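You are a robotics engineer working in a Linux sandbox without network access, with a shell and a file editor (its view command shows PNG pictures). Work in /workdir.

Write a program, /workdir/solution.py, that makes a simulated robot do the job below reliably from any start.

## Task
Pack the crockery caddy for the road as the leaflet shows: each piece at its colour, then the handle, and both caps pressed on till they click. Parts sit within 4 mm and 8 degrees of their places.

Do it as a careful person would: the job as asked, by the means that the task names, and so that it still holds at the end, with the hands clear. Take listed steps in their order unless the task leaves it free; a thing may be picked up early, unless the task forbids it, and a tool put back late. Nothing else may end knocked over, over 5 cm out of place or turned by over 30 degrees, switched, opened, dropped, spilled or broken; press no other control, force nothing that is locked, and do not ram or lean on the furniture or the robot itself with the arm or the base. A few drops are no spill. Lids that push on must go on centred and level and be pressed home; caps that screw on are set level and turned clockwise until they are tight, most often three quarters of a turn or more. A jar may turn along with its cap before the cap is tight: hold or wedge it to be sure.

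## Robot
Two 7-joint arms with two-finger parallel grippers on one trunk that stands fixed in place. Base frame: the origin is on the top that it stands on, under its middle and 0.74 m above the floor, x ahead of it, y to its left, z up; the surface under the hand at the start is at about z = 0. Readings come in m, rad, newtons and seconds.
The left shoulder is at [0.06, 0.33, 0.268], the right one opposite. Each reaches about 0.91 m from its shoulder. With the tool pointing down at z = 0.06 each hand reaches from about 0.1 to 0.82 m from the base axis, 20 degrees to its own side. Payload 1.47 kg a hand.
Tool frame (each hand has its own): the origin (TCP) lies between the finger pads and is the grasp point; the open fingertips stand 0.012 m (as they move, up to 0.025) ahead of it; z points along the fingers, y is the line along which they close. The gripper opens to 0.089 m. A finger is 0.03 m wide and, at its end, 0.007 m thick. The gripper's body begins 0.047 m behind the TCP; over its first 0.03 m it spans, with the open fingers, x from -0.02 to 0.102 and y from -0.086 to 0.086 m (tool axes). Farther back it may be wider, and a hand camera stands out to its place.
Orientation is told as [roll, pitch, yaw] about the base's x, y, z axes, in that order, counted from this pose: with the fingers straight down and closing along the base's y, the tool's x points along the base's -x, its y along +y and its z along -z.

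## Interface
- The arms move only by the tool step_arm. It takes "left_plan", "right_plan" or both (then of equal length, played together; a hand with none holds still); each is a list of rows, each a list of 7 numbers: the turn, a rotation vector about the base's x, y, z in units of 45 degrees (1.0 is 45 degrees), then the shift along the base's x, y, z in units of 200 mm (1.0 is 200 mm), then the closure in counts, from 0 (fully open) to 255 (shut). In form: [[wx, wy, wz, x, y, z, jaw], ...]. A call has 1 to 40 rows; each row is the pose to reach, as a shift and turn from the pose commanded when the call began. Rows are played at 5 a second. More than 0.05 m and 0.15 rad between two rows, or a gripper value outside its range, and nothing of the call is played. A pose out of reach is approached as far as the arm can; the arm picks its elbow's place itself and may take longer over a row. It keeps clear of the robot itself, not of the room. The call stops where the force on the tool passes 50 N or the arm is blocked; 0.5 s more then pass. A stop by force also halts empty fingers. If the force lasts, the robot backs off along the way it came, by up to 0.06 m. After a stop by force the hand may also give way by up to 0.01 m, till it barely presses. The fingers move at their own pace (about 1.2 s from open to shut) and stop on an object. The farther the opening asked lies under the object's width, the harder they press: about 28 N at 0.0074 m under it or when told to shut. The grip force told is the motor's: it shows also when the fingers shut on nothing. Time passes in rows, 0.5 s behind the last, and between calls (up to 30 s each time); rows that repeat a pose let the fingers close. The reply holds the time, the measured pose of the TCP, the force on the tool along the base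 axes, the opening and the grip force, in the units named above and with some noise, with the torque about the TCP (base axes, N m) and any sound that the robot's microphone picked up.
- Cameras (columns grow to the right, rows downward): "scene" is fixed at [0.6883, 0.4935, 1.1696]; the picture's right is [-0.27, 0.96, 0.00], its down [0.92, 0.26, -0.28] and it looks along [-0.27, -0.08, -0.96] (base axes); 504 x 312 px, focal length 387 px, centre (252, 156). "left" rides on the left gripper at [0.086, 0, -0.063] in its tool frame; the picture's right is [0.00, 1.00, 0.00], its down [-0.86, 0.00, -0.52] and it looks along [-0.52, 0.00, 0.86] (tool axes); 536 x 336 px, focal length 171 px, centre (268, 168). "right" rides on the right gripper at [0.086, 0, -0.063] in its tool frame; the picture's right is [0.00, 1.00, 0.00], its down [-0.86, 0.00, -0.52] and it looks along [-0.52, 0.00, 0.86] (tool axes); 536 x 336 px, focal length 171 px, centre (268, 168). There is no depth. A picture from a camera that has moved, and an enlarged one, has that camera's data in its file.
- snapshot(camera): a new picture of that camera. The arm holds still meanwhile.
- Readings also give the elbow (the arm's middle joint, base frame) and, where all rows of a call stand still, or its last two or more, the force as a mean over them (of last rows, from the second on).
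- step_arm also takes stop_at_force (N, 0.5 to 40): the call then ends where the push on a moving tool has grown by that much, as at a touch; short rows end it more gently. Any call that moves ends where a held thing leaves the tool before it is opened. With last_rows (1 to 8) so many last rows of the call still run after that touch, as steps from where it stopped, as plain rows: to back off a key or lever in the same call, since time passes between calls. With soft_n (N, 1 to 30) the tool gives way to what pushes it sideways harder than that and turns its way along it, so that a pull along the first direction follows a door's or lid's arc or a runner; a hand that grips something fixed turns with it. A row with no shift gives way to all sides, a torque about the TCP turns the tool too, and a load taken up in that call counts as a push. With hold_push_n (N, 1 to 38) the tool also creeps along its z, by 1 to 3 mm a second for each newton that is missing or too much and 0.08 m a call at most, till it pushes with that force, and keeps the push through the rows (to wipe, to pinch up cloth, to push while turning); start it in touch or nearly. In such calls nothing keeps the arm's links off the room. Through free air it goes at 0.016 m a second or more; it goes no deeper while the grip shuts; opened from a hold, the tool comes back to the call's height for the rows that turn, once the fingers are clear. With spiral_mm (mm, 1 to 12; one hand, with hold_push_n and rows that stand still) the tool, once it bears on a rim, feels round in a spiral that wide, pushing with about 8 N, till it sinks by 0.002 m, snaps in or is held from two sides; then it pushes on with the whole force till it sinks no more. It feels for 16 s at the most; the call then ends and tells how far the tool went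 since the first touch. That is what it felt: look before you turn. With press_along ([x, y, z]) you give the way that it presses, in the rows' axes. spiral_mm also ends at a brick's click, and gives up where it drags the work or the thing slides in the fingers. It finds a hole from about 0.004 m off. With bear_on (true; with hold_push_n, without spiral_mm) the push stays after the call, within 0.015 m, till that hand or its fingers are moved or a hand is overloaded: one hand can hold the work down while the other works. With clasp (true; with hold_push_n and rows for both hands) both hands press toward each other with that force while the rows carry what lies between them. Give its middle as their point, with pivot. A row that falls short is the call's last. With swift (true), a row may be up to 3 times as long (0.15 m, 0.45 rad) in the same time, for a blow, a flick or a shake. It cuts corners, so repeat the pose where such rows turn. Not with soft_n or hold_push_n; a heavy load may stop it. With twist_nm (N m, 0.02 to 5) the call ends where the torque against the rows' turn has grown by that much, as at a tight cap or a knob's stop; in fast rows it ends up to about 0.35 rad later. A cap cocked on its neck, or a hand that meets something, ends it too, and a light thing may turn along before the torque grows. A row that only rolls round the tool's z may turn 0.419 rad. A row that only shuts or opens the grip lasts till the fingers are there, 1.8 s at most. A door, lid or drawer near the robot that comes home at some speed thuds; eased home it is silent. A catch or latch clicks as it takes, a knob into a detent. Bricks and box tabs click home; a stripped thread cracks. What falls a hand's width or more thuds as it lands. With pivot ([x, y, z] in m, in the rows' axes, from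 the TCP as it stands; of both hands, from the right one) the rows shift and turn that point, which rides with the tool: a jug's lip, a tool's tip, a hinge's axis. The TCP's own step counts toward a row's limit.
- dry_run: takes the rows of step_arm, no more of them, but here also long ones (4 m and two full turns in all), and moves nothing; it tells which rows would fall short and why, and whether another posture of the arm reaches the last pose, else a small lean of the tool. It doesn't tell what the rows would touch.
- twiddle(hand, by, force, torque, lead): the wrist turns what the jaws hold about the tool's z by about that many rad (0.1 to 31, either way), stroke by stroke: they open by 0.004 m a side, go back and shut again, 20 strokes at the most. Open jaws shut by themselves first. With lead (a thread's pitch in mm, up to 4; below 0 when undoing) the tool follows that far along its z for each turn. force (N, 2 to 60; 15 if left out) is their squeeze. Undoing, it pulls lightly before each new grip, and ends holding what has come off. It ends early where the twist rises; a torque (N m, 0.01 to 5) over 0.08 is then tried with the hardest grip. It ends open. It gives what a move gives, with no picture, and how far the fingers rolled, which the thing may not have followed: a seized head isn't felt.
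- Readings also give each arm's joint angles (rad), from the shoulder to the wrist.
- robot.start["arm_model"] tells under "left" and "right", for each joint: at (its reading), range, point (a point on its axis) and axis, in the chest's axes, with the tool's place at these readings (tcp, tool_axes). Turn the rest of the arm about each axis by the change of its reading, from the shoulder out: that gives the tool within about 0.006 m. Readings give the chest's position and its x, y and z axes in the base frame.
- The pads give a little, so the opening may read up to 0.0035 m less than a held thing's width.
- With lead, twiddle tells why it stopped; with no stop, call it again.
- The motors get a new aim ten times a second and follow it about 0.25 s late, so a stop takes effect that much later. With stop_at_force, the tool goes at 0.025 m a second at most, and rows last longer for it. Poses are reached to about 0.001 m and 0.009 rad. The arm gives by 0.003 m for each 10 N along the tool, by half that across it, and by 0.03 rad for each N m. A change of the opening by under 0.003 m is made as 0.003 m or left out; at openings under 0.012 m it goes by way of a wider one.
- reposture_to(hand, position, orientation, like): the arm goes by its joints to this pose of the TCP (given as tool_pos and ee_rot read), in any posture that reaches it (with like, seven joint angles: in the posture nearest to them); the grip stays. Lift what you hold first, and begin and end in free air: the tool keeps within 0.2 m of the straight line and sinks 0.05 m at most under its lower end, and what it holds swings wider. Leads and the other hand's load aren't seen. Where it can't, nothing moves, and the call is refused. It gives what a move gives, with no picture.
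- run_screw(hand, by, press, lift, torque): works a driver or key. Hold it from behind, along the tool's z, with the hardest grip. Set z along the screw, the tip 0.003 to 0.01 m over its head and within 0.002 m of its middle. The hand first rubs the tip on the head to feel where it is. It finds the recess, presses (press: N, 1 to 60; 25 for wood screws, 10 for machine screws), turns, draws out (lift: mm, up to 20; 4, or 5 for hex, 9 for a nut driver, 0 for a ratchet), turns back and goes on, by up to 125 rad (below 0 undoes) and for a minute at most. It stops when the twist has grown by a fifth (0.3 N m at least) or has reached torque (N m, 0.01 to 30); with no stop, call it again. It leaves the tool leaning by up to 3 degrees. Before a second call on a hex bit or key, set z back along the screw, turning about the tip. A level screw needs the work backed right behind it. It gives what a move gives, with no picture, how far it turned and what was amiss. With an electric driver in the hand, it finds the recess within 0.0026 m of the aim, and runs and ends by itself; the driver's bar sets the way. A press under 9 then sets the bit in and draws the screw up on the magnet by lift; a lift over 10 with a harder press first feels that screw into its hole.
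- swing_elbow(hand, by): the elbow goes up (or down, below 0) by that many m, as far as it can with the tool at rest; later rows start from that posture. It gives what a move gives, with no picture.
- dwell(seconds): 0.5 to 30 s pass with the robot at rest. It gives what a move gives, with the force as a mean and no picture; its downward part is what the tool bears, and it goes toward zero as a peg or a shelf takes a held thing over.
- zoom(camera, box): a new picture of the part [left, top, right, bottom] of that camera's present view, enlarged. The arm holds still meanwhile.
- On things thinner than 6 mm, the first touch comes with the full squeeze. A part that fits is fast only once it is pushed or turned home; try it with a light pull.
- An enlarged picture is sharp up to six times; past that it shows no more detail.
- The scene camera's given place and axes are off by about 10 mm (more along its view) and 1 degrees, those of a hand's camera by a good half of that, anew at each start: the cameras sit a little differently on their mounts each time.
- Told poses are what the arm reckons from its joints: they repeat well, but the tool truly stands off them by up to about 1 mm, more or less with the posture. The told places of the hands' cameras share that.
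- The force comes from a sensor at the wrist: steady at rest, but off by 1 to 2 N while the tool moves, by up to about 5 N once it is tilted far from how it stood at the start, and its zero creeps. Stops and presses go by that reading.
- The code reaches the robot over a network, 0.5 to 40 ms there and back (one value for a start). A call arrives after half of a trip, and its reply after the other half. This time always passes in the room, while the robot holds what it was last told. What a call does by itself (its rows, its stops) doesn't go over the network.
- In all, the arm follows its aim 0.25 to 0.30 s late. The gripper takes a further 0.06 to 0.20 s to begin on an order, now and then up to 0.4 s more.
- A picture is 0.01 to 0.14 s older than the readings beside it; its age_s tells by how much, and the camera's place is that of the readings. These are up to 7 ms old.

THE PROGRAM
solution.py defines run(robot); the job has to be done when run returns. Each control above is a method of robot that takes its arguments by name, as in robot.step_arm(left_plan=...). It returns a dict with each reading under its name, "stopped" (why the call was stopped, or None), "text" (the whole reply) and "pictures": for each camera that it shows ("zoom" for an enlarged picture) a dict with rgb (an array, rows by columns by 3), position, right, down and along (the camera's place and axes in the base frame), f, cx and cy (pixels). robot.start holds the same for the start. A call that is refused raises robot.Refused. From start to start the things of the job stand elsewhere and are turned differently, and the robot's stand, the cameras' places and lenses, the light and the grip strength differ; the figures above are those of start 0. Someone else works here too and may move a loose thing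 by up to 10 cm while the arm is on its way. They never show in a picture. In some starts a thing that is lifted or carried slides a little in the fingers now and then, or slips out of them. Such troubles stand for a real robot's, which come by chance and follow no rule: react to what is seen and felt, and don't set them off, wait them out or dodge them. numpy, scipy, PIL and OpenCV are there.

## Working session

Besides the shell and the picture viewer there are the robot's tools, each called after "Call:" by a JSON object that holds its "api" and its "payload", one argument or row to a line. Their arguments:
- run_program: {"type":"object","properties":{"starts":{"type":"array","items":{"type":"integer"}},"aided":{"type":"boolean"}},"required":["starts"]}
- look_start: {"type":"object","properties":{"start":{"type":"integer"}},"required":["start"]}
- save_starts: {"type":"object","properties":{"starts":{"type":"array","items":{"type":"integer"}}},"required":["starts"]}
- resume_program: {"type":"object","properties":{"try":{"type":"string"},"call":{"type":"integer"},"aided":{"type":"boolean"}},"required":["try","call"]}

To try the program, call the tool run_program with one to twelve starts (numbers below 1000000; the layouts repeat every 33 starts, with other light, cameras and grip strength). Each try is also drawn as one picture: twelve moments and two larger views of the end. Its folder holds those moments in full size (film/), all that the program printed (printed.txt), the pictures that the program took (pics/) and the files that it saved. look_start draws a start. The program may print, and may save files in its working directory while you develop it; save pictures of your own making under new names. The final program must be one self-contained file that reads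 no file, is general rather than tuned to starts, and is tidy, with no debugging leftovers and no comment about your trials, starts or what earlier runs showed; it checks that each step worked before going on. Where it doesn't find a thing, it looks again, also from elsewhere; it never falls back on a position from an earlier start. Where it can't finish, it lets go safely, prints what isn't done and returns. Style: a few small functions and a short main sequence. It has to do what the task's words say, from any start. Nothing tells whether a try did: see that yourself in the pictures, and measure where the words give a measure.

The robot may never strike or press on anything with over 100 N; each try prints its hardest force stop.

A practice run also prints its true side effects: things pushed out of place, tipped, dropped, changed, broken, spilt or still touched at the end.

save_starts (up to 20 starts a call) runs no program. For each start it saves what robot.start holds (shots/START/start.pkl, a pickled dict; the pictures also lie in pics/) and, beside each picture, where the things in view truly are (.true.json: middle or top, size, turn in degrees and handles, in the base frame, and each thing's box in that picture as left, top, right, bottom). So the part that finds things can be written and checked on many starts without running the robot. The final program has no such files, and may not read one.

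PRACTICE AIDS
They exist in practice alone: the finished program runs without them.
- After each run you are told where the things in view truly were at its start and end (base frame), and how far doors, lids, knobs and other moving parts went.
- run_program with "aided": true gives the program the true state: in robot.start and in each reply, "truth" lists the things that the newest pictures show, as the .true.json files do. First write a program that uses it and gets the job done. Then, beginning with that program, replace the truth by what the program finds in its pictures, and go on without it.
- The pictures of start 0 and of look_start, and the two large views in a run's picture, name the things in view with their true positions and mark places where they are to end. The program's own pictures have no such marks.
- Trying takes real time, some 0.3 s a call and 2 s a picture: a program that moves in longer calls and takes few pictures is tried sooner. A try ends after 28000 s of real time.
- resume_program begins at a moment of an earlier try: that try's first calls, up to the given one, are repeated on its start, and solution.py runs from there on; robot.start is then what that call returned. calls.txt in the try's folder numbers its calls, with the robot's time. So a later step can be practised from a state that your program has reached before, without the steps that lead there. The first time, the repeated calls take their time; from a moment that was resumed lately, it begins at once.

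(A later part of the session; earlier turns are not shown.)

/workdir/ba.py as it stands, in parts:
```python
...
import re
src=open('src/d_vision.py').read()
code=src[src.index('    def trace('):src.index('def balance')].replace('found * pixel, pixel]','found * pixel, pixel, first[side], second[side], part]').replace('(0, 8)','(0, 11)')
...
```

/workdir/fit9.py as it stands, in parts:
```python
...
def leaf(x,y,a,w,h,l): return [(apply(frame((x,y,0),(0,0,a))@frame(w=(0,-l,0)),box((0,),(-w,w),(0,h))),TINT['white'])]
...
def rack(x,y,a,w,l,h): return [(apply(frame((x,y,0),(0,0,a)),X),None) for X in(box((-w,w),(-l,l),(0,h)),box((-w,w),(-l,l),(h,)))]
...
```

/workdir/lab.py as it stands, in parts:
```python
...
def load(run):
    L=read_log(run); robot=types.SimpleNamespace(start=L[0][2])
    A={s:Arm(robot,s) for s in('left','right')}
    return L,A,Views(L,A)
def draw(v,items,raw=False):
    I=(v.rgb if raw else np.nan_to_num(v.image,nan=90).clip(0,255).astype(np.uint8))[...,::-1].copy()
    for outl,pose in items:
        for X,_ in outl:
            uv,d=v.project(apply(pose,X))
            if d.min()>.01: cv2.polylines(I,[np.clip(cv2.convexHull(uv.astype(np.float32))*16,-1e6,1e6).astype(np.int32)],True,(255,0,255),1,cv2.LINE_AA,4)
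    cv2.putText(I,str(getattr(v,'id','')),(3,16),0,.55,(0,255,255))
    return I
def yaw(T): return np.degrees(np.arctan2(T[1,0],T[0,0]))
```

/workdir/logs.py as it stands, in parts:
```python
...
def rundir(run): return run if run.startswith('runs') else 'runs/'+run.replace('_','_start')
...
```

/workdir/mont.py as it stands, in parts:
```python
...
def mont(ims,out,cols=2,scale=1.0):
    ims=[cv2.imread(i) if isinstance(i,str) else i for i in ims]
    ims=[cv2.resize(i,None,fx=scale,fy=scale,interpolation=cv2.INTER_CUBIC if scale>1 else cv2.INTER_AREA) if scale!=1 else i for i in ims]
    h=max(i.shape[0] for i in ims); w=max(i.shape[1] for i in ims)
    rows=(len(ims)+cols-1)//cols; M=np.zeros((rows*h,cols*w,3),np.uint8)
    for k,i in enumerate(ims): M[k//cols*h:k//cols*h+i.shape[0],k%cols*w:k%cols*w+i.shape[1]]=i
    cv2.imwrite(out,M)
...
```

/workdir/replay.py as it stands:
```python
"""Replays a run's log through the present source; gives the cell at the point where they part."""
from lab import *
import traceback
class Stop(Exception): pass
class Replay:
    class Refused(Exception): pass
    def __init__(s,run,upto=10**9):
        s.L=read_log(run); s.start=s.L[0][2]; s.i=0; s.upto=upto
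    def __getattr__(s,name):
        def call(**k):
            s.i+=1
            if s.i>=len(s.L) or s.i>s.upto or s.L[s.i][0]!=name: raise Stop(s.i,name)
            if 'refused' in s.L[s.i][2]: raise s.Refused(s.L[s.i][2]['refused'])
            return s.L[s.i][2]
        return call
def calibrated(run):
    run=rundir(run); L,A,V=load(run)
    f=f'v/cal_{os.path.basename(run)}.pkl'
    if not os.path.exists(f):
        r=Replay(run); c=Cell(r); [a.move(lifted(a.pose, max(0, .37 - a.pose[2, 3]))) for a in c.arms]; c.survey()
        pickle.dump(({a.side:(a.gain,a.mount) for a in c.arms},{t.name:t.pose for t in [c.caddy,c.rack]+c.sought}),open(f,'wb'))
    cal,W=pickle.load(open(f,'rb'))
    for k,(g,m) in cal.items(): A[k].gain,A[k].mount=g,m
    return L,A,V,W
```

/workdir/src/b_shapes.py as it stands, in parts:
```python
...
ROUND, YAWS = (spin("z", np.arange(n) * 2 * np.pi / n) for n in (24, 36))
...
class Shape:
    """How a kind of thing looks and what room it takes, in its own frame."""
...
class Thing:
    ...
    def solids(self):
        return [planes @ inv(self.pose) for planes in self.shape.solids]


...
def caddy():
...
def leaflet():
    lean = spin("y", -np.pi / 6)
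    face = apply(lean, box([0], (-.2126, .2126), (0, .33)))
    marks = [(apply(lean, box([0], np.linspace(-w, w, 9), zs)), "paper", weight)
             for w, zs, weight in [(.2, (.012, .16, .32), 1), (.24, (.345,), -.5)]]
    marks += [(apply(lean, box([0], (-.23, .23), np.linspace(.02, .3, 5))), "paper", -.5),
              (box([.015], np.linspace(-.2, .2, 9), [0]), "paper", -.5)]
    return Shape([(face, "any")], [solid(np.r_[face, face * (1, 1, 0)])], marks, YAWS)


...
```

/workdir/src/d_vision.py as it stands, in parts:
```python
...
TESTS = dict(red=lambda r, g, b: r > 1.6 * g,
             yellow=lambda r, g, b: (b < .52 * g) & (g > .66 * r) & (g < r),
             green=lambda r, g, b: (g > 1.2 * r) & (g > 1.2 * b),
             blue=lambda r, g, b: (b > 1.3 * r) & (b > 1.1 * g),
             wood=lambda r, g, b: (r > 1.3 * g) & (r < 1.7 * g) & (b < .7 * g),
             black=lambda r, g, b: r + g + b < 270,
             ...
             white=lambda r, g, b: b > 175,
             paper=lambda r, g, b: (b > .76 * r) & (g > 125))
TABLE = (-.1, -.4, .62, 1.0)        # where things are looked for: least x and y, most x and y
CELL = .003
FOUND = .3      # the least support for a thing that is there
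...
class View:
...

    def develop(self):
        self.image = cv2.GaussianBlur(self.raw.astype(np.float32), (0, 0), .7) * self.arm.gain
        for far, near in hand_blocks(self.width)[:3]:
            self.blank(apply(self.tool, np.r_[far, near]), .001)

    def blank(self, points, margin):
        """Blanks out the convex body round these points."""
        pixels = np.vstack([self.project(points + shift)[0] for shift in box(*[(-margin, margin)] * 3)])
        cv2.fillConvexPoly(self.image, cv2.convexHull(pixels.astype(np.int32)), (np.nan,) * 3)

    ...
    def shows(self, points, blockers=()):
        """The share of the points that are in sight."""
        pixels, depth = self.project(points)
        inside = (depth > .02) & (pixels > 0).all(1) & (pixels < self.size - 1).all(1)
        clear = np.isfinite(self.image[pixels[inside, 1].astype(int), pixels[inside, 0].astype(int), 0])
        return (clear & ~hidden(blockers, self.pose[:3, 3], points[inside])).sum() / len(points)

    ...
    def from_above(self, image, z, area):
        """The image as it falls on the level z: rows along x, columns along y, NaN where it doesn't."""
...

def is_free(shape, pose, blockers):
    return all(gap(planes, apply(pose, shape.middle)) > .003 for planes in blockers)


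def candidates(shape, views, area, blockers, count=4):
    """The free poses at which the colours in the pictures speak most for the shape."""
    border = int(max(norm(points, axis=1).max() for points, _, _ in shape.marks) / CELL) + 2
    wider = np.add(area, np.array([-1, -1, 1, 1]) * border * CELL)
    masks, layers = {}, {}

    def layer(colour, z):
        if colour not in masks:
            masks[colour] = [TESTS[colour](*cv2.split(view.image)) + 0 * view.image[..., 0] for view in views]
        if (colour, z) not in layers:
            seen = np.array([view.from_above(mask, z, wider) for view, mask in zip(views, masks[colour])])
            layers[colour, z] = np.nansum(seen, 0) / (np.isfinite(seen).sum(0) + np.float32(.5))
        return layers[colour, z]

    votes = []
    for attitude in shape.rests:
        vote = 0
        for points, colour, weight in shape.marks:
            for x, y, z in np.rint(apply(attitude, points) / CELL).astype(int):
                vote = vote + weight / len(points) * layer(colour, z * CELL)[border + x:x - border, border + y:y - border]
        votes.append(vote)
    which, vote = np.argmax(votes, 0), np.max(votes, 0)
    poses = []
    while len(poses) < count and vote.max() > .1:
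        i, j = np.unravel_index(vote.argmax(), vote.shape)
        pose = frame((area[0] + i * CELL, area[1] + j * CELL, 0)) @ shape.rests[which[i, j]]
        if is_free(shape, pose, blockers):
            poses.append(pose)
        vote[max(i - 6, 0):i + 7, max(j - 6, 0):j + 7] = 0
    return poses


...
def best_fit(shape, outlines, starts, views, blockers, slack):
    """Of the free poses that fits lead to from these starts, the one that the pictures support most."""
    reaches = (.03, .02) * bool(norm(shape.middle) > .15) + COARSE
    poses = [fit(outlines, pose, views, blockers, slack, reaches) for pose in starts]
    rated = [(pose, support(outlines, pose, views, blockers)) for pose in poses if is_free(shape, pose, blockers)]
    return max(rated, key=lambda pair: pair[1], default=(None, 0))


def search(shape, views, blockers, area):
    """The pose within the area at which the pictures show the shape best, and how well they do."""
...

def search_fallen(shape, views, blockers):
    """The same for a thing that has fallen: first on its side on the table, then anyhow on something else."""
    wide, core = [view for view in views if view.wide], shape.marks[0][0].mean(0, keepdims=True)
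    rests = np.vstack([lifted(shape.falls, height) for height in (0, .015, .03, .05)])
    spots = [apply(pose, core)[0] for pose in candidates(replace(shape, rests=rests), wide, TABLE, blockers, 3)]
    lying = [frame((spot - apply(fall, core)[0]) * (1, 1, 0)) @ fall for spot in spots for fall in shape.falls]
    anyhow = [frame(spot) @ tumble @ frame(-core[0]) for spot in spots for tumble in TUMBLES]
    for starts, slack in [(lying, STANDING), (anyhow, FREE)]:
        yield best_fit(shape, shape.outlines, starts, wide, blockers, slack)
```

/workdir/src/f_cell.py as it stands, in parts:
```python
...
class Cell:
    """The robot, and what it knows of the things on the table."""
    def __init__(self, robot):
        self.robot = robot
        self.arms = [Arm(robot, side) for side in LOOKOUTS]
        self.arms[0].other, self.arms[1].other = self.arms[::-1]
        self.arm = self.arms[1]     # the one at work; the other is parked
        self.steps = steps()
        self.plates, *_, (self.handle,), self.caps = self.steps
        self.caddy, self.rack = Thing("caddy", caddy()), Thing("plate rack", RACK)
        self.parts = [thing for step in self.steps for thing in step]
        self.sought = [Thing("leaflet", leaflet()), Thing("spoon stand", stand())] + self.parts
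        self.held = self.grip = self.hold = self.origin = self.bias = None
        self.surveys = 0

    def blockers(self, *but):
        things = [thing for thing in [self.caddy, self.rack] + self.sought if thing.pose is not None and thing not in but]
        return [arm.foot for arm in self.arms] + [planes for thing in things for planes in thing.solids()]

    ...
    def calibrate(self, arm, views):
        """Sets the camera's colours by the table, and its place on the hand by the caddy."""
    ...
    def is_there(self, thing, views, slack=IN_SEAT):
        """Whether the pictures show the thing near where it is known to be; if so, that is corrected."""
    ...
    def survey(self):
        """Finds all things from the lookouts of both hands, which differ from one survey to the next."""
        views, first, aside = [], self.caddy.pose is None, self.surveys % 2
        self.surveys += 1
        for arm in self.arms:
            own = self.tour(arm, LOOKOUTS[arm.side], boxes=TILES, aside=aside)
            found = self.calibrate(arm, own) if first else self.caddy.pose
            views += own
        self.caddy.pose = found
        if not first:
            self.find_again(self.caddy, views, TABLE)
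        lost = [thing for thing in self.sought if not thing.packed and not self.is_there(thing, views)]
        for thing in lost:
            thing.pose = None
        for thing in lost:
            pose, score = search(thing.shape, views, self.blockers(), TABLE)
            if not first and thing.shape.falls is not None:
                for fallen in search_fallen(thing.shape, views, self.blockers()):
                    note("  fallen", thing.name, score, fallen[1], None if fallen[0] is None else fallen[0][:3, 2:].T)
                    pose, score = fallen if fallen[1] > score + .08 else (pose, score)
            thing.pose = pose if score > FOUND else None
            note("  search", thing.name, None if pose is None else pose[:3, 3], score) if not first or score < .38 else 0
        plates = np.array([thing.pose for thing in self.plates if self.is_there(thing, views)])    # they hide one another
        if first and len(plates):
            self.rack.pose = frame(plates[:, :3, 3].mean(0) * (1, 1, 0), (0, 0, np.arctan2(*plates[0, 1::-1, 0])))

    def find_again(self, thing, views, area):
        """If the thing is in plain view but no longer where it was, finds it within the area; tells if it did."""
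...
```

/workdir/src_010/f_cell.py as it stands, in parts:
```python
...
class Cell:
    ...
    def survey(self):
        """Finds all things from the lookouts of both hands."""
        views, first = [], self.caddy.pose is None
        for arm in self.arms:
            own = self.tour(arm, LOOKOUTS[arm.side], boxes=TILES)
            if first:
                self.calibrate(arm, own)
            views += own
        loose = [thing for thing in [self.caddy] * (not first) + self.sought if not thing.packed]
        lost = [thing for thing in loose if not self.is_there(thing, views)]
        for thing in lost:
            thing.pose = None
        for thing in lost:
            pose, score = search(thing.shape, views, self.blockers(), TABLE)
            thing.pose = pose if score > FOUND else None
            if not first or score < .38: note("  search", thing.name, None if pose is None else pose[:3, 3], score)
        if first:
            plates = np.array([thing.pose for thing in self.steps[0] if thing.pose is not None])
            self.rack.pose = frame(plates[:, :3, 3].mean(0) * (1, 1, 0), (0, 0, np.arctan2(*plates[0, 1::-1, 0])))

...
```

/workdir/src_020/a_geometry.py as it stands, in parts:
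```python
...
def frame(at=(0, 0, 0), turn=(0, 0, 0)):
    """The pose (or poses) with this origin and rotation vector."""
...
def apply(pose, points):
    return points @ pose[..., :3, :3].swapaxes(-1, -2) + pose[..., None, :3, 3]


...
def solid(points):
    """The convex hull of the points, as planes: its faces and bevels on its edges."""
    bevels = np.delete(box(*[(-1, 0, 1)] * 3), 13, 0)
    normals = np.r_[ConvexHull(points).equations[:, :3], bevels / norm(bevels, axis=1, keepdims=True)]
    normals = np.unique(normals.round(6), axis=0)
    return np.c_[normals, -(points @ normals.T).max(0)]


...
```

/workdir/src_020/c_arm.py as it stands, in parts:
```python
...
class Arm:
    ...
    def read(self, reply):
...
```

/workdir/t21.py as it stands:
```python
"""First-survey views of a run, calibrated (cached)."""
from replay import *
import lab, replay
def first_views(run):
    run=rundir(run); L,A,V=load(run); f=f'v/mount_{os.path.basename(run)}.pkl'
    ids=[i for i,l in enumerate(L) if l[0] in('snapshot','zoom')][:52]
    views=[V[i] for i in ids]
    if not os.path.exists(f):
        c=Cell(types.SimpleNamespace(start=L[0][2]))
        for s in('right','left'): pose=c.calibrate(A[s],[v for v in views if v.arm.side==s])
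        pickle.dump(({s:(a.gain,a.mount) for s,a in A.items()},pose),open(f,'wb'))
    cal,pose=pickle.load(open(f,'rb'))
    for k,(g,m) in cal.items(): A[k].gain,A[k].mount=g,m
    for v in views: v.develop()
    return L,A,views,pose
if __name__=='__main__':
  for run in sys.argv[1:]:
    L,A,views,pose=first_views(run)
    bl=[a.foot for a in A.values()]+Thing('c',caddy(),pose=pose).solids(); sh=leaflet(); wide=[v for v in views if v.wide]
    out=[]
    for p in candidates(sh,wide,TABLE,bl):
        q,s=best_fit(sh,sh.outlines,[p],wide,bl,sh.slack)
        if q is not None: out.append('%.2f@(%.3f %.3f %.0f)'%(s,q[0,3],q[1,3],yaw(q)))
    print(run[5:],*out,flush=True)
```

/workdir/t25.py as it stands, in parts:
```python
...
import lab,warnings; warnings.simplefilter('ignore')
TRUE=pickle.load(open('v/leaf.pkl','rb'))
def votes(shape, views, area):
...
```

```bash
cd /workdir; export OMP_NUM_THREADS=1; cp -r src src_021; python - <<'E'
import re
def sub(f,a,b,n=1):
    s=open(f).read(); assert s.count(a)>=1,(f,a); assert n==0 or s.count(a)==n,(f,a,s.count(a)); open(f,'w').write(s.replace(a,b))
sub('src/b_shapes.py','''    return Shape([(face, "any")], [solid(np.r_[face, face * (1, 1, 0)])], marks, YAWS)''',
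'''    return Shape([(face, "any")], [solid(np.r_[face, face * (1, 1, 0)])], marks, YAWS[np.arange(-5, 6)])''')
sub('src/d_vision.py','''             paper=lambda r, g, b: (b > .76 * r) & (g > 125))
TABLE = (-.1, -.4, .62, 1.0)        # where things are looked for: least x and y, most x and y
''','''             paper=lambda r, g, b: np.clip((b / (r + 1) - .65) / .1, 0, 1) * (g > 100),
             table=lambda r, g, b: (r > 1.08 * g) & (g > 1.1 * b))
WORKSPACE = (-.1, -.55, .7, 1.1)    # where the table is looked for: least x and y, most x and y
''')
sub('src/d_vision.py','''    def develop(self):''','''    def mask(self, colour):
        """Where the picture has this colour; NaN where it is blank."""
        return np.float32(TESTS[colour](*cv2.split(self.image)) + 0 * self.image[..., 0])

    def develop(self):''')
sub('src/d_vision.py','''def is_free(''','''def agreement(views, masks, z, area):
    """For each cell of the area: the share of the views whose masks hold where they fall on the level z."""
    seen = np.array([view.from_above(mask, z, area) for view, mask in zip(views, masks)])
    return np.nansum(seen, 0) / (np.isfinite(seen).sum(0) + np.float32(.5))


def table_extent(views):
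    """The least x and y and the most x and y of the table: where its colour ends, going out from the middle."""
    wide = [view for view in views if view.wide]
    share, ends = agreement(wide, [view.mask("table") for view in wide], 0, WORKSPACE), []
    for profile in np.quantile(share, .7, 1), np.quantile(share, .7, 0):
        off, middle = np.flatnonzero(np.r_[0, profile[1:], 0] < .3), len(profile) // 2
        ends.append((off[off < middle].max(), off[off >= middle].min()))
    return (np.transpose(ends) * CELL + WORKSPACE[:2]).ravel()


def is_free(''')
sub('src/d_vision.py','''            masks[colour] = [TESTS[colour](*cv2.split(view.image)) + 0 * view.image[..., 0] for view in views]
        if (colour, z) not in layers:
            seen = np.array([view.from_above(mask, z, wider) for view, mask in zip(views, masks[colour])])
            layers[colour, z] = np.nansum(seen, 0) / (np.isfinite(seen).sum(0) + np.float32(.5))
''','''            masks[colour] = [view.mask(colour) for view in views]
        if (colour, z) not in layers:
            layers[colour, z] = agreement(views, masks[colour], z, wider)
''')
sub('src/d_vision.py','''        vote[max(i - 6, 0):i + 7, max(j - 6, 0):j + 7] = 0''','''        vote[max(i - apart, 0):i + apart + 1, max(j - apart, 0):j + apart + 1] = 0''')
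sub('src/d_vision.py','''    poses = []
    while len(poses)''','''    poses, apart = [], max(6, border // 8)
    while len(poses)''')
E
sed -i 's/\bTABLE\b/WORKSPACE/g' src/d_vision.py src/f_cell.py
cat > t23.py <<'E'
from t21 import *
TRUE=pickle.load(open('v/leaf.pkl','rb'))
for run in sys.argv[1:]:
    L,A,views,pose=first_views(run); _,x,y,a=TRUE[int(run.split('start')[1])%33]
    T=table_extent(views)
    bl=[a.foot for a in A.values()]+Thing('c',caddy(),pose=pose).solids(); sh=leaflet(); wide=[v for v in views if v.wide]
    out=[]
    for p in candidates(sh,wide,T,bl):
        q,sc=best_fit(sh,sh.outlines,[p],wide,bl,sh.slack)
        if q is not None: out.append('%.2f%s'%(sc,'*' if norm(q[:2,3]-(x,y))<.006 else '@(%.2f %.2f %.0f)'%(q[0,3],q[1,3],yaw(q))))
    print(run[5:].replace('start',''),T.round(3),*out,flush=True)
E
R=$(ls -d runs/01[3789]* runs/02*); (python t23.py $(echo "$R" | awk 'NR%2') > v/l1.txt 2>&1 &) ; python t23.py $(echo "$R" | awk 'NR%2==0') > v/l2.txt 2>&1; sleep 10; cat v/l1.txt v/l2.txt | sort
```

```text
013_11 [-0.1   -0.406  0.563  1.025] 0.45* 0.30@(0.12 0.65 -0) 0.39@(0.13 0.76 -1) 0.14@(0.21 0.63 -31)
013_14 [-0.1   -0.406  0.563  0.356] 0.24@(0.12 -0.26 -40) 0.22@(0.14 -0.25 -22) 0.12@(0.05 0.19 -22) 0.20@(0.08 -0.22 16)
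013_15 [-0.1   -0.406  0.563  1.013] 0.54* 0.21@(0.20 0.77 33) 0.16@(0.20 0.63 -29) 0.26@(0.10 0.73 3)
013_16 [-0.1   -0.409  0.566  1.016] 0.58* 0.35@(0.10 0.70 9) 0.38@(0.08 0.81 9) 0.28@(0.12 0.59 11)
013_17 [-0.1   -0.412  0.563  1.013] 0.68* 0.30@(0.08 0.69 1) 0.40@(0.07 0.82 1) 0.18@(0.21 0.69 0)
013_3 [-0.1   -0.409  0.563  1.016] 0.55* 0.31@(0.08 0.70 2) 0.44@(0.08 0.82 2) 0.19@(0.21 0.76 30)
013_4 [-0.1   -0.433  0.515  1.016] 0.63* 0.44@(0.05 0.84 -2) 0.40@(0.05 0.70 -3) 0.17@(0.14 0.73 11)
013_9 [-0.1   -0.412  0.563  1.01 ] 0.55* 0.35@(0.09 0.73 10) 0.16@(0.21 0.59 -32) 0.32@(0.12 0.60 10)
017_1 [-0.1   -0.409  0.563  1.016] 0.58* 0.31@(0.13 0.65 -1) 0.43@(0.13 0.76 -1) 0.13@(0.23 0.64 -30)
017_15 [-0.1   -0.409  0.563  1.013] 0.57* 0.17@(0.20 0.76 31) 0.23@(0.13 0.80 21) 0.27@(0.10 0.73 2)
017_16 [-0.1   -0.409  0.566  1.016] 0.60* 0.35@(0.10 0.70 8) 0.38@(0.12 0.59 9) 0.45@(0.10 0.74 9)
017_18 [-0.1   -0.412  0.563  1.019] 0.59* 0.33@(0.11 0.72 -6) 0.12@(0.11 0.25 5) 0.18@(0.08 0.18 -3)
017_19 [-0.1   -0.412  0.563  1.013] 0.58* 0.33@(0.09 0.72 8) 0.21@(0.11 0.47 3) 0.37@(0.11 0.59 8)
017_2 [-0.1   -0.406  0.563  1.019] 0.58* 0.36@(0.10 0.72 -2) 0.23@(0.07 0.17 -11) 0.39@(0.09 0.48 -1)
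017_3 [-0.1   -0.409  0.563  1.019] 0.53* 0.33@(0.08 0.70 2) 0.39@(0.08 0.80 2) 0.18@(0.22 0.67 -30)
017_6 [-0.1   -0.409  0.56   0.344] 0.27@(0.45 0.25 -1) 0.18@(0.06 0.16 -14) 0.12@(0.08 0.25 3) 0.14@(0.12 -0.22 24)
018_10 [-0.1   -0.46   0.563  0.335] 0.16@(0.07 0.17 -11) 0.15@(-0.05 0.24 23) 0.23@(-0.11 0.19 13) 0.16@(0.03 0.18 4)
018_15 [-0.1   -0.406  0.563  1.013] 0.57* 0.25@(0.10 0.73 3) 0.18@(0.20 0.77 32) 0.24@(0.08 0.92 38)
018_16 [-0.1   -0.412  0.566  1.016] 0.60* 0.32@(0.10 0.69 9) 0.29@(0.12 0.59 12) 0.24@(0.20 0.65 19)
018_19 [-0.1   -0.412  0.563  1.01 ] 0.45* 0.36@(0.09 0.72 8) 0.21@(0.11 0.47 4) 0.37@(0.11 0.58 8)
018_5 [-0.1   -0.412  0.563  1.016] 0.59* 0.30@(0.11 0.46 -2) 0.35@(0.12 0.69 -2) 0.16@(0.15 0.34 -44)
018_6 [-0.1   -0.406  0.56   0.344] 0.26@(0.45 0.25 -1) 0.25@(0.07 0.17 -8) 0.11@(0.09 0.24 2) 0.23@(0.42 0.14 -18)
018_7 [-0.1   -0.46   0.563  0.959] 0.64* 0.41@(0.07 0.69 1) 0.17@(0.14 0.75 51) 0.55@(0.07 0.58 1)
018_8 [-0.1   -0.406  0.563  1.016] 0.59* 0.20@(0.07 0.17 -9) 0.41@(0.10 0.71 0) 0.52@(0.10 0.56 0)
019_33 [-0.1   -0.409  0.563  1.019] 0.20@(0.07 0.17 -8) 0.08@(0.08 0.25 8) 0.31@(0.11 0.70 8) 0.55@(0.11 0.75 8)
019_37 [-0.1   -0.406  0.515  0.287] 0.24@(0.40 0.15 -19) 0.19@(0.32 0.10 -41) 0.16@(-0.08 -0.23 -38) 0.23@(-0.01 -0.38 31)
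019_42 [-0.1   -0.412  0.563  1.016] 0.60* 0.35@(0.09 0.73 10) 0.18@(0.19 0.73 38) 0.17@(0.19 0.62 -15)
019_44 [-0.1   -0.406  0.563  0.329] 0.14@(0.06 0.17 -10) 0.14@(0.09 0.25 3) 0.18@(0.02 0.25 14) 0.12@(0.02 0.17 -27)
019_45 [-0.1   -0.406  0.563  1.016] 0.52* 0.19@(0.07 0.19 -9) 0.14@(-0.02 -0.23 -51) 0.19@(-0.08 0.24 27)
019_46 [-0.1   -0.409  0.563  0.326] 0.11@(0.05 0.16 -13) 0.15@(0.01 0.25 17) 0.11@(-0.08 0.14 -8) 0.14@(-0.09 0.21 18)
019_47 [-0.1   -0.409  0.563  0.329] 0.15@(0.06 0.17 -10) 0.12@(-0.07 0.17 2) 0.17@(-0.07 0.24 26) 0.10@(0.08 0.22 -16)
019_50 [-0.1   -0.409  0.563  1.022] 0.59* 0.26@(0.07 0.17 -7) 0.13@(0.10 0.24 5) 0.30@(0.08 0.70 1)
020_16 [-0.1   -0.412  0.563  1.016] 0.61* 0.35@(0.10 0.70 8) 0.42@(0.12 0.59 8) 0.45@(0.10 0.74 9)
020_45 [-0.1   -0.406  0.563  1.016] 0.48* 0.15@(0.06 0.17 -10) 0.18@(-0.08 0.24 26) 0.18@(-0.07 0.20 10)
020_46 [-0.1   -0.406  0.563  0.326] 0.14@(0.06 0.16 -13) 0.20@(0.02 0.21 4) 0.08@(-0.08 0.13 -10) 0.17@(-0.10 0.21 19)
020_50 [-0.1   -0.409  0.563  1.022] 0.61* 0.24@(0.07 0.17 -7) 0.30@(0.08 0.70 1) 0.13@(0.08 0.24 6)
021_67 [-0.1   -0.412  0.566  1.01 ] 0.58* 0.36@(0.13 0.76 -1) 0.27@(0.45 0.26 2) 0.28@(0.13 0.65 -0)
021_68 [-0.1   -0.409  0.563  1.013] 0.59* 0.41@(0.10 0.72 -2) 0.45@(0.10 0.82 -2) 0.37@(0.09 0.48 -2)
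021_69 [-0.1   -0.406  0.566  1.1  ] 0.58* 0.30@(0.08 0.71 1) 0.38@(0.08 0.81 1) 0.19@(0.22 0.67 -29)
021_71 [-0.1   -0.406  0.563  1.019] 0.47* 0.31@(0.11 0.46 -2) 0.40@(0.12 0.72 -2) 0.19@(0.11 0.42 3)
021_73 [-0.1   -0.463  0.563  0.959] 0.53* 0.40@(0.07 0.70 1) 0.15@(0.14 0.76 50) 0.18@(0.18 0.73 45)
021_76 [-0.1   -0.466  0.563  0.956] 0.56* 0.28@(0.10 0.47 1) 0.32@(0.09 0.68 1) 0.23@(0.14 0.75 40)
```

```bash
cd /workdir; export OMP_NUM_THREADS=1; cat > ed.py <<'E'
def sub(f,a,b,n=1):
    f='/workdir/src/'+[x for x in __import__('os').listdir('/workdir/src') if x.startswith(f+'_')][0] if len(f)==1 else f
    s=open(f).read(); assert s.count(a)>=1,(f,a); assert n==0 or s.count(a)==n,(f,a,s.count(a)); open(f,'w').write(s.replace(a,b))
def between(f,a,b,new):
    f='/workdir/src/'+[x for x in __import__('os').listdir('/workdir/src') if x.startswith(f+'_')][0]
    s=open(f).read(); i=s.index(a); j=s.index(b,i+1) if b else len(s); open(f,'w').write(s[:i]+new+s[j:])
E
python - <<'E'
from ed import *
between('d','def table_extent','def is_free','''def table_extent(views):
    """The least x and y and the most x and y of the table, by where its colour begins and ends most sharply."""
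    wide = [view for view in views if view.wide]
    share = agreement(wide, [view.mask("table") for view in wide], 0, WORKSPACE)
    along_x, along_y = (gaussian_filter(share.mean(axis), 2, order=1) for axis in (1, 0))
    rows, columns = np.array(share.shape) * 2 // 3
    cells = 0, along_y[:-columns].argmax(), rows + along_x[rows:].argmin(), columns + along_y[columns:].argmin()
    return np.multiply(cells, CELL) + np.tile(WORKSPACE[:2], 2)


''')
sub('d','blockers, count=4)','blockers, count=6)')
E
R=$(ls -d runs/01[3789]* runs/02*); (python t23.py $(echo "$R" | awk 'NR%2') > v/l1.txt 2>&1 &) ; python t23.py $(echo "$R" | awk 'NR%2==0') > v/l2.txt 2>&1; sleep 10; cat v/l1.txt v/l2.txt | sort | sed 's/@([^)]*)//g'
```

```text
013_11 [-0.1  -0.4   0.56  1.01] 0.45* 0.30 0.39 0.14 0.17 0.19
013_14 [-0.1   -0.4    0.56   1.007] 0.50* 0.22 0.14 0.24 0.22 0.15
013_15 [-0.1   -0.4    0.56   1.007] 0.54* 0.21 0.16 0.26 0.21 0.27
013_16 [-0.1   -0.406  0.563  1.007] 0.58* 0.35 0.38 0.28 0.20 0.20
013_17 [-0.1   -0.406  0.56   1.004] 0.68* 0.30 0.40 0.18 0.21 0.19
013_3 [-0.1   -0.403  0.56   1.004] 0.55* 0.31 0.44 0.19 0.35 0.15
013_4 [-0.1   -0.403  0.512  1.004] 0.63* 0.44 0.40 0.17 0.20 0.39
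013_9 [-0.1   -0.403  0.563  1.004] 0.55* 0.35 0.16 0.32 0.20 0.26
017_1 [-0.1   -0.403  0.56   1.007] 0.58* 0.31 0.43 0.13 0.25 0.16
017_15 [-0.1   -0.403  0.56   1.007] 0.57* 0.17 0.23 0.27 0.16 0.18
017_16 [-0.1   -0.406  0.563  1.007] 0.60* 0.35 0.38 0.45 0.17 0.21
017_18 [-0.1   -0.403  0.56   1.004] 0.59* 0.33 0.12 0.18 0.14 0.38
017_19 [-0.1   -0.403  0.56   1.004] 0.58* 0.33 0.21 0.37 0.18 0.18
017_2 [-0.1   -0.403  0.563  1.004] 0.58* 0.36 0.23 0.39 0.22 0.52
017_3 [-0.1   -0.403  0.56   1.004] 0.53* 0.33 0.39 0.18 0.22 0.20
017_6 [-0.1   -0.403  0.56   1.001] 0.60* 0.36 0.14 0.45 0.18 0.21
018_10 [-0.1   -0.454  0.56   0.953] 0.67* 0.16 0.15 0.23 0.16 0.12
018_15 [-0.1   -0.4    0.56   1.007] 0.57* 0.25 0.18 0.24 0.22 0.32
018_16 [-0.1   -0.406  0.563  1.007] 0.60* 0.32 0.29 0.24 0.44 0.15
018_19 [-0.1   -0.403  0.56   1.004] 0.45* 0.36 0.21 0.37 0.23 0.12
018_5 [-0.1   -0.403  0.56   1.007] 0.59* 0.30 0.35 0.16 0.16 0.43
018_6 [-0.1   -0.403  0.56   1.001] 0.63* 0.44 0.15 0.25 0.21 0.18
018_7 [-0.1   -0.454  0.563  0.953] 0.64* 0.41 0.17 0.55 0.13 0.49
018_8 [-0.1   -0.403  0.563  1.007] 0.59* 0.20 0.41 0.52 0.12 0.20
019_33 [-0.1   -0.403  0.56   1.004] 0.20 0.08 0.31 0.55 0.14 0.15
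019_37 [-0.1   -0.403  0.512  1.001] 0.68* 0.44 0.35 0.24 0.17 0.47
019_42 [-0.1   -0.403  0.56   1.004] 0.60* 0.35 0.18 0.17 0.20 0.40
019_44 [-0.1   -0.403  0.56   1.004] 0.54* 0.14 0.14 0.35 0.29 0.18
019_45 [-0.1   -0.403  0.56   1.007] 0.52* 0.19 0.14 0.19 0.12 0.10
019_46 [-0.1   -0.406  0.56   1.001] 0.11 0.53* 0.15 0.31 0.11 0.14
019_47 [-0.1   -0.403  0.56   1.001] 0.63* 0.15 0.12 0.17 0.10 0.35
019_50 [-0.1   -0.403  0.563  1.004] 0.59* 0.26 0.13 0.30 0.18 0.41
020_16 [-0.1   -0.406  0.563  1.007] 0.61* 0.35 0.42 0.45 0.19 0.23
020_45 [-0.1   -0.403  0.56   1.007] 0.48* 0.15 0.18 0.18 0.13 0.14
020_46 [-0.1   -0.403  0.56   1.001] 0.14 0.53* 0.20 0.08 0.17 0.17
020_50 [-0.1   -0.403  0.563  1.007] 0.61* 0.24 0.30 0.13 0.17 0.40
021_67 [-0.1   -0.403  0.56   1.004] 0.58* 0.36 0.27 0.28 0.30 0.14
021_68 [-0.1   -0.403  0.563  1.004] 0.59* 0.41 0.45 0.37 0.49 0.13
021_69 [-0.1   -0.403  0.563  1.007] 0.58* 0.30 0.38 0.19 0.19 0.34
021_71 [-0.1   -0.4    0.56   1.007] 0.47* 0.31 0.40 0.19 0.29 0.28
021_73 [-0.1   -0.454  0.56   0.953] 0.53* 0.40 0.15 0.18 0.20 0.17
021_76 [-0.1   -0.454  0.56   0.95 ] 0.56* 0.28 0.32 0.23 0.38 0.30
```

```bash
cd /workdir; export OMP_NUM_THREADS=1; grep -n "WORKSPACE" src/*.py; grep -n "def table_extent" -A9 src/d_vision.py; grep -n "count=" src/d_vision.py
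```

```text
src/d_vision.py:17:WORKSPACE = (-.1, -.55, .7, 1.1)    # where the table is looked for: least x and y, most x and y
src/d_vision.py:160:    share = agreement(wide, [view.mask("table") for view in wide], 0, WORKSPACE)
src/d_vision.py:164:    return np.multiply(cells, CELL) + np.tile(WORKSPACE[:2], 2)
src/d_vision.py:272:    spots = [apply(pose, core)[0] for pose in candidates(replace(shape, rests=rests), wide, WORKSPACE, blockers, 3)]
src/f_cell.py:129:        for pose in candidates(self.caddy.shape, [view for view in views if view.wide], WORKSPACE, []):
src/f_cell.py:160:            self.find_again(self.caddy, views, WORKSPACE)
src/f_cell.py:165:            pose, score = search(thing.shape, views, self.blockers(), WORKSPACE)
157:def table_extent(views):
158-    """The least x and y and the most x and y of the table, by where its colour begins and ends most sharply."""
159-    wide = [view for view in views if view.wide]
160-    share = agreement(wide, [view.mask("table") for view in wide], 0, WORKSPACE)
161-    along_x, along_y = (gaussian_filter(share.mean(axis), 2, order=1) for axis in (1, 0))
162-    rows, columns = np.array(share.shape) * 2 // 3
163-    cells = 0, along_y[:-columns].argmax(), rows + along_x[rows:].argmin(), columns + along_y[columns:].argmin()
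164-    return np.multiply(cells, CELL) + np.tile(WORKSPACE[:2], 2)
165-
166-
171:def candidates(shape, views, area, blockers, count=6):
```

```bash
cd /workdir; export OMP_NUM_THREADS=1; python - <<'E'
from ed import *
sub('d','def search_fallen(shape, views, blockers):','def search_fallen(shape, views, blockers, area):')
sub('d','wide, WORKSPACE, blockers, 3)','wide, area, blockers, 3)')
sub('f','self.find_again(self.caddy, views, WORKSPACE)','self.find_again(self.caddy, views, self.table)')
sub('f','search(thing.shape, views, self.blockers(), WORKSPACE)','search(thing.shape, views, self.blockers(), self.table)')
sub('f','search_fallen(thing.shape, views, self.blockers())','search_fallen(thing.shape, views, self.blockers(), self.table)')
sub('f','''        self.caddy.pose = found
        if not first:
''','''        if first:
            self.caddy.pose, self.table = found, table_extent(views)
        else:
''')
sub('f','''            found = self.calibrate(arm, own) if first else self.caddy.pose
''','''            found = self.calibrate(arm, own) if first else None
''')
sub('f','self.held = self.grip = self.hold = self.origin = self.bias = None','self.table = self.held = self.grip = self.hold = self.origin = self.bias = None')
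E
cat > t26.py <<'E'
"""First survey's findings for each run, with the present code; saved as v/first_*.pkl."""
from t21 import *
for run in sys.argv[1:]:
    L,A,views,pose=first_views(run); c=Cell(types.SimpleNamespace(start=L[0][2])); c.caddy.pose=pose; c.table=table_extent(views); S={}
    T={}
    for l in L[:90]:
        for t in l[2].get('truth',[]): T[t['name'].replace('picnic ','')]=t
    for t in c.sought:
        p,S[t.name]=search(t.shape,views,c.blockers(),c.table); t.pose=p if S[t.name]>FOUND else None
    import lab; lab.note=lambda *a:None
    plates=np.array([t.pose for t in c.plates if c.is_there(t,views)])
    c.rack.pose=frame(plates[:, :3, 3].mean(0) * (1, 1, 0), (0, 0, np.arctan2(*plates[0, 1::-1, 0])))
    pickle.dump(({t.name:t.pose for t in [c.caddy,c.rack]+c.sought},c.table,S),open(f'v/first_{os.path.basename(rundir(run))}.pkl','wb'))
    bad=[t.name+' %.0f'%(1000*norm(apply(t.pose,t.shape.middle)[0,:2]-T[t.name]['centre'][:2])) for t in c.sought if t.name in T and t.pose is not None and norm(apply(t.pose,t.shape.middle)[0,:2]-T[t.name]['centre'][:2])>.005]
    print(run[5:].replace('start',''),' '.join('%s %.2f'%(n,s) for n,s in sorted(S.items(),key=lambda x:x[1])[:3]),'BAD' if bad else '',*bad,flush=True)
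E
R=$(ls -d runs/01[3789]* runs/02*); (timeout 1500 python t26.py $(echo "$R" | awk 'NR%2') > v/l1.txt 2>&1 &) ; timeout 560 python t26.py $(echo "$R" | awk 'NR%2==0') > v/l2.txt 2>&1; sleep 10; cat v/l1.txt v/l2.txt | sort
```

```text
013_11 red plate 0.39 green egg cup 0.41 red cup 0.41 BAD red plate 6 yellow plate 7 green plate 7 blue plate 7
013_14 yellow cup 0.42 red plate 0.45 green plate 0.46 BAD red plate 6 yellow plate 7 green plate 6 blue plate 7
013_15 yellow plate 0.41 red plate 0.43 green cup 0.49 BAD red plate 6 yellow plate 6 green plate 6 blue plate 7
013_16 red plate 0.43 yellow cup 0.48 green plate 0.49 BAD red plate 5 yellow plate 6 green plate 5 blue plate 5
013_17 red plate 0.37 yellow plate 0.39 green cup 0.46 BAD red plate 5 yellow plate 5
013_3 red cup 0.49 red plate 0.51 blue cup 0.54 BAD red plate 6 yellow plate 6 green plate 5 blue plate 6
013_4 salt pot 0.31 yellow plate 0.41 red plate 0.41 
013_9 yellow plate 0.43 green cup 0.44 red cup 0.45 BAD red plate 6 yellow plate 6 green plate 6 blue plate 6
017_1 red cup 0.49 red plate 0.49 yellow plate 0.51 BAD red plate 5 yellow plate 6 blue plate 5
017_15 yellow plate 0.45 red plate 0.45 green cup 0.47 BAD red plate 7 yellow plate 7 green plate 6 blue plate 7
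017_16 red plate 0.46 yellow cup 0.48 green cup 0.49 BAD red plate 5 yellow plate 6 green plate 5 blue plate 5
017_18 red plate 0.43 yellow cup 0.49 red cup 0.52 BAD red plate 6 yellow plate 5 green plate 6 blue plate 5
017_19 green plate 0.40 yellow plate 0.42 red plate 0.42 BAD red plate 5 yellow plate 6 green plate 6 blue plate 6
017_2 red plate 0.48 yellow plate 0.50 yellow cup 0.52 BAD red plate 7 yellow plate 6 green plate 6 blue plate 7
017_3 red cup 0.48 red plate 0.51 leaflet 0.53 BAD red plate 6 yellow plate 6 green plate 5 blue plate 6
017_6 yellow plate 0.41 red plate 0.42 green plate 0.45 BAD red plate 5 yellow plate 5 blue plate 5
018_10 yellow plate 0.40 red plate 0.43 red cup 0.44 BAD red plate 6 yellow plate 6 green plate 5 blue plate 6
018_15 red plate 0.44 yellow plate 0.44 green cup 0.47 BAD red plate 7 yellow plate 6 green plate 6 blue plate 7
018_16 red plate 0.44 yellow cup 0.46 green cup 0.47 BAD red plate 6 yellow plate 6 green plate 5 blue plate 5
018_19 green plate 0.39 yellow plate 0.42 red plate 0.42 BAD red plate 5 yellow plate 6 green plate 6 blue plate 6
018_5 red plate 0.42 yellow plate 0.43 green plate 0.46 BAD red plate 5 yellow plate 5 green plate 5
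018_6 yellow plate 0.41 red plate 0.42 green plate 0.44 BAD red plate 5 yellow plate 5 blue plate 5
018_7 red plate 0.41 yellow plate 0.43 red cup 0.47 BAD red plate 6 yellow plate 6 green plate 6 blue plate 6
018_8 red plate 0.42 yellow plate 0.42 green plate 0.44 BAD red plate 6 yellow plate 6 green plate 6 blue plate 6
019_33 blue cup 0.42 red plate 0.45 green cup 0.46 BAD yellow plate 6 blue plate 6
019_37 red cup 0.46 red plate 0.47 blue cup 0.48 BAD red plate 5 yellow plate 5 green plate 5 blue plate 6
019_42 yellow plate 0.42 red plate 0.43 green cup 0.43 BAD red plate 6 yellow plate 5 green plate 6 blue plate 5
019_44 red cup 0.42 red plate 0.46 yellow plate 0.48 BAD red plate 5 yellow plate 6 green plate 6 blue plate 6
019_45 red plate 0.45 yellow cup 0.51 leaflet 0.52 BAD red plate 6 yellow plate 7 green plate 5 blue plate 7
019_46 red plate 0.37 blue cup 0.43 red cup 0.45 
019_47 red plate 0.45 yellow cup 0.48 red cup 0.50 
019_50 red egg cup 0.44 yellow plate 0.49 red plate 0.50 BAD red plate 5 yellow plate 5 green plate 6 blue plate 6
020_16 red plate 0.43 yellow cup 0.46 green cup 0.49 BAD red plate 5 yellow plate 6 green plate 5 blue plate 5
020_45 red plate 0.45 leaflet 0.48 green plate 0.52 BAD red plate 6 yellow plate 7 green plate 5 blue plate 7
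020_46 red plate 0.41 blue cup 0.41 green cup 0.43 BAD red plate 5
020_50 red egg cup 0.45 yellow plate 0.50 red plate 0.50 BAD red plate 5 yellow plate 5 green plate 6 blue plate 6
021_67 red plate 0.44 green plate 0.46 yellow plate 0.48 BAD red plate 5 yellow plate 6
021_68 red plate 0.46 blue cup 0.51 yellow plate 0.54 BAD red plate 6 yellow plate 5 green plate 5 blue plate 6
021_69 yellow plate 0.47 red plate 0.48 red cup 0.50 BAD red plate 6 yellow plate 6 green plate 5 blue plate 6
021_71 red cup 0.44 leaflet 0.47 yellow cup 0.50 BAD red plate 6 yellow plate 7 green plate 6 blue plate 6
021_73 red plate 0.43 yellow plate 0.43 red cup 0.49 BAD red plate 6 yellow plate 6 green plate 5 blue plate 6
021_76 red plate 0.39 yellow plate 0.41 green plate 0.44 BAD blue plate 5
```

```bash
cd /workdir; export OMP_NUM_THREADS=1; cat > t27.py <<'E'
import pickle,glob,numpy as np
R={}
for f in sorted(glob.glob('v/first_*.pkl')):
    run=f[8:-4]; R.setdefault(int(run.split('start')[1])%33,[]).append((run.replace('start',''),*pickle.load(open(f,'rb'))))
for k,rs in sorted(R.items()):
    for run,W,T,S in rs:
        caps=sorted([n for n in W if n.endswith('cap')],key=lambda n:W[n][0,3])
        print(k,run,' '.join('%s(%d,%d)%.2f'%(n[:2],*(1000*W[n][:2,3]),S[n]) if W[n] is not None else n+' NONE' for n in ['spoon stand','salt pot','handle']+caps), 'spoons',' '.join('%.2f'%S[n] for n in S if n.endswith(' spoon')))
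E
python t27.py
```

```text
0 019_33 sp(429,608)0.73 sa(259,725)0.50 ha(497,308)0.51 ri(487,489)0.60 le(536,522)0.58 spoons 0.58 0.55 0.53 0.50
1 017_1 sp(430,611)0.75 sa(250,825)0.55 ha(517,300)0.58 ri(413,500)0.73 le(490,433)0.70 spoons 0.57 0.56 0.66 0.73
1 021_67 sp(429,610)0.79 sa(250,823)0.56 ha(516,300)0.58 ri(413,500)0.72 le(490,433)0.70 spoons 0.61 0.54 0.67 0.77
2 017_2 sp(428,615)0.76 sa(269,668)0.65 ha(515,369)0.59 ri(349,574)0.73 le(509,651)0.67 spoons 0.69 0.62 0.69 0.74
2 021_68 sp(427,615)0.77 sa(268,667)0.59 ha(514,369)0.62 ri(348,574)0.73 le(508,651)0.65 spoons 0.67 0.60 0.73 0.66
3 013_3 sp(428,609)0.80 sa(486,725)0.66 ha(526,276)0.56 ri(413,500)0.77 le(525,409)0.74 spoons 0.67 0.57 0.67 0.72
3 017_3 sp(428,609)0.83 sa(486,725)0.66 ha(526,276)0.58 ri(413,500)0.78 le(525,409)0.73 spoons 0.65 0.60 0.71 0.71
3 021_69 sp(430,610)0.76 sa(488,726)0.65 ha(527,276)0.54 ri(415,501)0.69 le(526,410)0.66 spoons 0.58 0.57 0.69 0.73
4 013_4 sp(380,610)0.71 sa(326,23)0.31 ha(471,312)0.51 ri(436,440)0.66 le(464,537)0.66 spoons 0.58 0.62 0.64 0.70
4 019_37 sp(381,609)0.82 sa(116,716)0.52 ha(472,311)0.60 ri(436,440)0.76 le(465,536)0.74 spoons 0.66 0.67 0.68 0.69
5 018_5 sp(429,610)0.75 sa(494,683)0.69 ha(492,392)0.58 le(399,505)0.73 ri(509,555)0.74 spoons 0.62 0.62 0.61 0.73
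5 021_71 sp(429,610)0.75 sa(494,684)0.66 ha(492,393)0.56 ri(398,506)0.71 le(509,555)0.65 spoons 0.52 0.51 0.61 0.70
6 017_6 sp(428,610)0.82 sa(157,774)0.60 ha(499,297)0.56 ri(451,507)0.72 le(481,598)0.71 spoons 0.59 0.61 0.71 0.70
6 018_6 sp(428,610)0.81 sa(157,774)0.59 ha(499,297)0.56 ri(451,507)0.73 le(481,598)0.72 spoons 0.62 0.61 0.72 0.71
7 018_7 sp(430,559)0.81 sa(412,806)0.58 ha(510,165)0.50 le(475,453)0.67 ri(522,429)0.68 spoons 0.60 0.55 0.67 0.67
7 021_73 sp(429,560)0.76 sa(411,807)0.66 ha(509,165)0.52 le(474,453)0.70 ri(520,429)0.75 spoons 0.61 0.50 0.73 0.77
8 018_8 sp(435,596)0.77 sa(231,724)0.57 ha(487,369)0.57 ri(505,606)0.65 le(526,511)0.63 spoons 0.61 0.52 0.59 0.61
9 013_9 sp(429,610)0.75 sa(295,685)0.54 ha(503,315)0.53 ri(435,498)0.66 le(514,465)0.65 spoons 0.59 0.48 0.56 0.66
9 019_42 sp(429,609)0.78 sa(295,684)0.57 ha(503,314)0.54 ri(435,497)0.66 le(513,464)0.64 spoons 0.55 0.58 0.64 0.67
10 018_10 sp(430,560)0.79 sa(311,684)0.59 ha(503,222)0.55 ri(434,459)0.69 le(539,479)0.67 spoons 0.60 0.65 0.68 0.63
10 021_76 sp(428,559)0.80 sa(310,683)0.54 ha(502,221)0.51 ri(433,459)0.75 le(537,479)0.74 spoons 0.54 0.60 0.69 0.72
11 013_11 sp(430,610)0.73 sa(244,778)0.49 ha(517,338)0.56 le(344,536)0.59 ri(496,614)0.60 spoons 0.48 0.52 0.58 0.63
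11 019_44 sp(430,609)0.80 sa(246,775)0.57 ha(517,336)0.57 le(344,535)0.64 ri(496,612)0.67 spoons 0.61 0.58 0.59 0.67
12 019_45 sp(430,610)0.78 sa(171,678)0.59 ha(529,320)0.57 le(384,495)0.70 ri(523,569)0.74 spoons 0.66 0.59 0.72 0.71
12 020_45 sp(430,610)0.80 sa(172,678)0.63 ha(529,320)0.58 le(384,495)0.74 ri(523,569)0.76 spoons 0.66 0.58 0.74 0.72
13 019_46 sp(430,609)0.74 sa(354,661)0.48 ha(486,292)0.54 le(490,551)0.61 ri(528,643)0.62 spoons 0.50 0.51 0.51 0.51
13 020_46 sp(430,609)0.72 sa(353,661)0.44 ha(486,292)0.52 le(489,551)0.57 ri(527,642)0.58 spoons 0.51 0.54 0.50 0.49
14 013_14 sp(430,610)0.74 sa(336,720)0.57 ha(496,294)0.56 ri(500,428)0.60 le(507,641)0.55 spoons 0.55 0.56 0.57 0.64
14 019_47 sp(429,609)0.80 sa(336,718)0.56 ha(495,292)0.61 ri(500,426)0.75 le(507,639)0.65 spoons 0.62 0.61 0.71 0.72
15 013_15 sp(430,610)0.73 sa(237,550)0.57 ha(485,346)0.53 ri(421,498)0.69 le(527,490)0.68 spoons 0.53 0.54 0.56 0.57
15 017_15 sp(430,610)0.76 sa(238,550)0.56 ha(485,346)0.53 ri(421,498)0.70 le(527,490)0.69 spoons 0.51 0.54 0.57 0.59
15 018_15 sp(430,610)0.73 sa(238,550)0.59 ha(485,346)0.55 ri(421,498)0.70 le(527,491)0.67 spoons 0.52 0.51 0.55 0.57
16 013_16 sp(429,610)0.77 sa(366,678)0.54 ha(528,302)0.58 le(260,498)0.66 ri(501,447)0.70 spoons 0.51 0.70 0.62 0.63
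16 017_16 sp(429,610)0.76 sa(367,678)0.54 ha(528,301)0.58 le(260,498)0.65 ri(501,447)0.71 spoons 0.50 0.66 0.62 0.59
16 018_16 sp(429,610)0.77 sa(366,678)0.53 ha(528,302)0.58 le(260,498)0.65 ri(501,447)0.68 spoons 0.48 0.70 0.57 0.59
16 020_16 sp(429,610)0.78 sa(366,678)0.53 ha(528,302)0.58 le(260,498)0.66 ri(501,447)0.70 spoons 0.49 0.67 0.65 0.65
17 013_17 sp(429,609)0.76 sa(301,516)0.65 ha(489,310)0.54 ri(368,523)0.64 le(515,554)0.63 spoons 0.53 0.53 0.59 0.64
17 019_50 sp(430,609)0.79 sa(302,516)0.66 ha(490,310)0.62 ri(369,523)0.75 le(517,555)0.73 spoons 0.59 0.61 0.64 0.73
17 020_50 sp(430,609)0.77 sa(302,516)0.62 ha(490,311)0.60 ri(368,524)0.72 le(517,555)0.67 spoons 0.58 0.59 0.62 0.74
18 017_18 sp(429,610)0.80 sa(353,605)0.64 ha(514,283)0.59 le(333,510)0.75 ri(488,415)0.78 spoons 0.70 0.70 0.69 0.74
19 017_19 sp(462,602)0.74 sa(320,673)0.58 ha(519,284)0.52 ri(482,482)0.68 le(530,461)0.65 spoons 0.56 0.57 0.54 0.64
19 018_19 sp(463,602)0.70 sa(321,673)0.59 ha(519,284)0.53 ri(482,482)0.66 le(530,460)0.65 spoons 0.59 0.59 0.56 0.65
```

```bash
cd /workdir; export OMP_NUM_THREADS=1; cat > t28.py <<'E'
from t21 import *
run=sys.argv[1]; L,A,views,pose=first_views(run); W,T,S=pickle.load(open(f'v/first_{os.path.basename(rundir(run))}.pkl','rb'))
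c=Cell(types.SimpleNamespace(start=L[0][2]))
for t in [c.caddy]+c.sought:
    t.pose=W[t.name]
    if t.name=='salt pot': t.pose=None; break
sh=t.shape; wide=[v for v in views if v.wide]
for p in candidates(sh,wide,T,c.blockers(),14):
    q,s=best_fit(sh,sh.outlines,[p],wide,c.blockers(),sh.slack); print(p[:2,3],None if q is None else q[:2,3],round(s,2))
p=frame((.116,.716,0)); print(best_fit(sh,sh.outlines,[p],wide,c.blockers(),sh.slack)[1])
mont([draw(v,[(sh.outlines,p)]) for v in views if v.shows(apply(p,sh.points))>.5 and v.wide],'v/a.png',3,.9)
E
python t28.py 013_4; grep -i salt runs/013_start4/notes.txt | head -5
```

```text
[0.335 0.029] [0.3263 0.0237] 0.32
[ 0.116 -0.262] [ 0.1174 -0.2607] 0.14
[0.464 0.968] [0.4592 0.9634] 0.14
[0.458 0.992] [0.4528 0.9909] 0.16
[ 0.509 -0.208] [ 0.5075 -0.202 ] 0.25
[0.08  0.869] [0.0748 0.8739] 0.29
[0.053 0.797] [0.0513 0.7994] 0.2
[0.113 0.716] [0.115 0.718] 0.58
[ 0.422 -0.4  ] [ 0.4223 -0.3993] 0.18
[0.05  0.668] [0.0513 0.669 ] 0.31
[ 0.422 -0.379] [ 0.4262 -0.3771] 0.13
[0.428 0.965] [0.4243 0.9629] 0.13
[0.437 1.001] [0.4404 1.0054] 0.2
[ 0.443 -0.364] [ 0.447  -0.3606] 0.18
0.5734562497669631
 712 salt pot 4.253 left tilt -29.221
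 722   there salt pot [-0.876 0.612 0.000] 0.655
```

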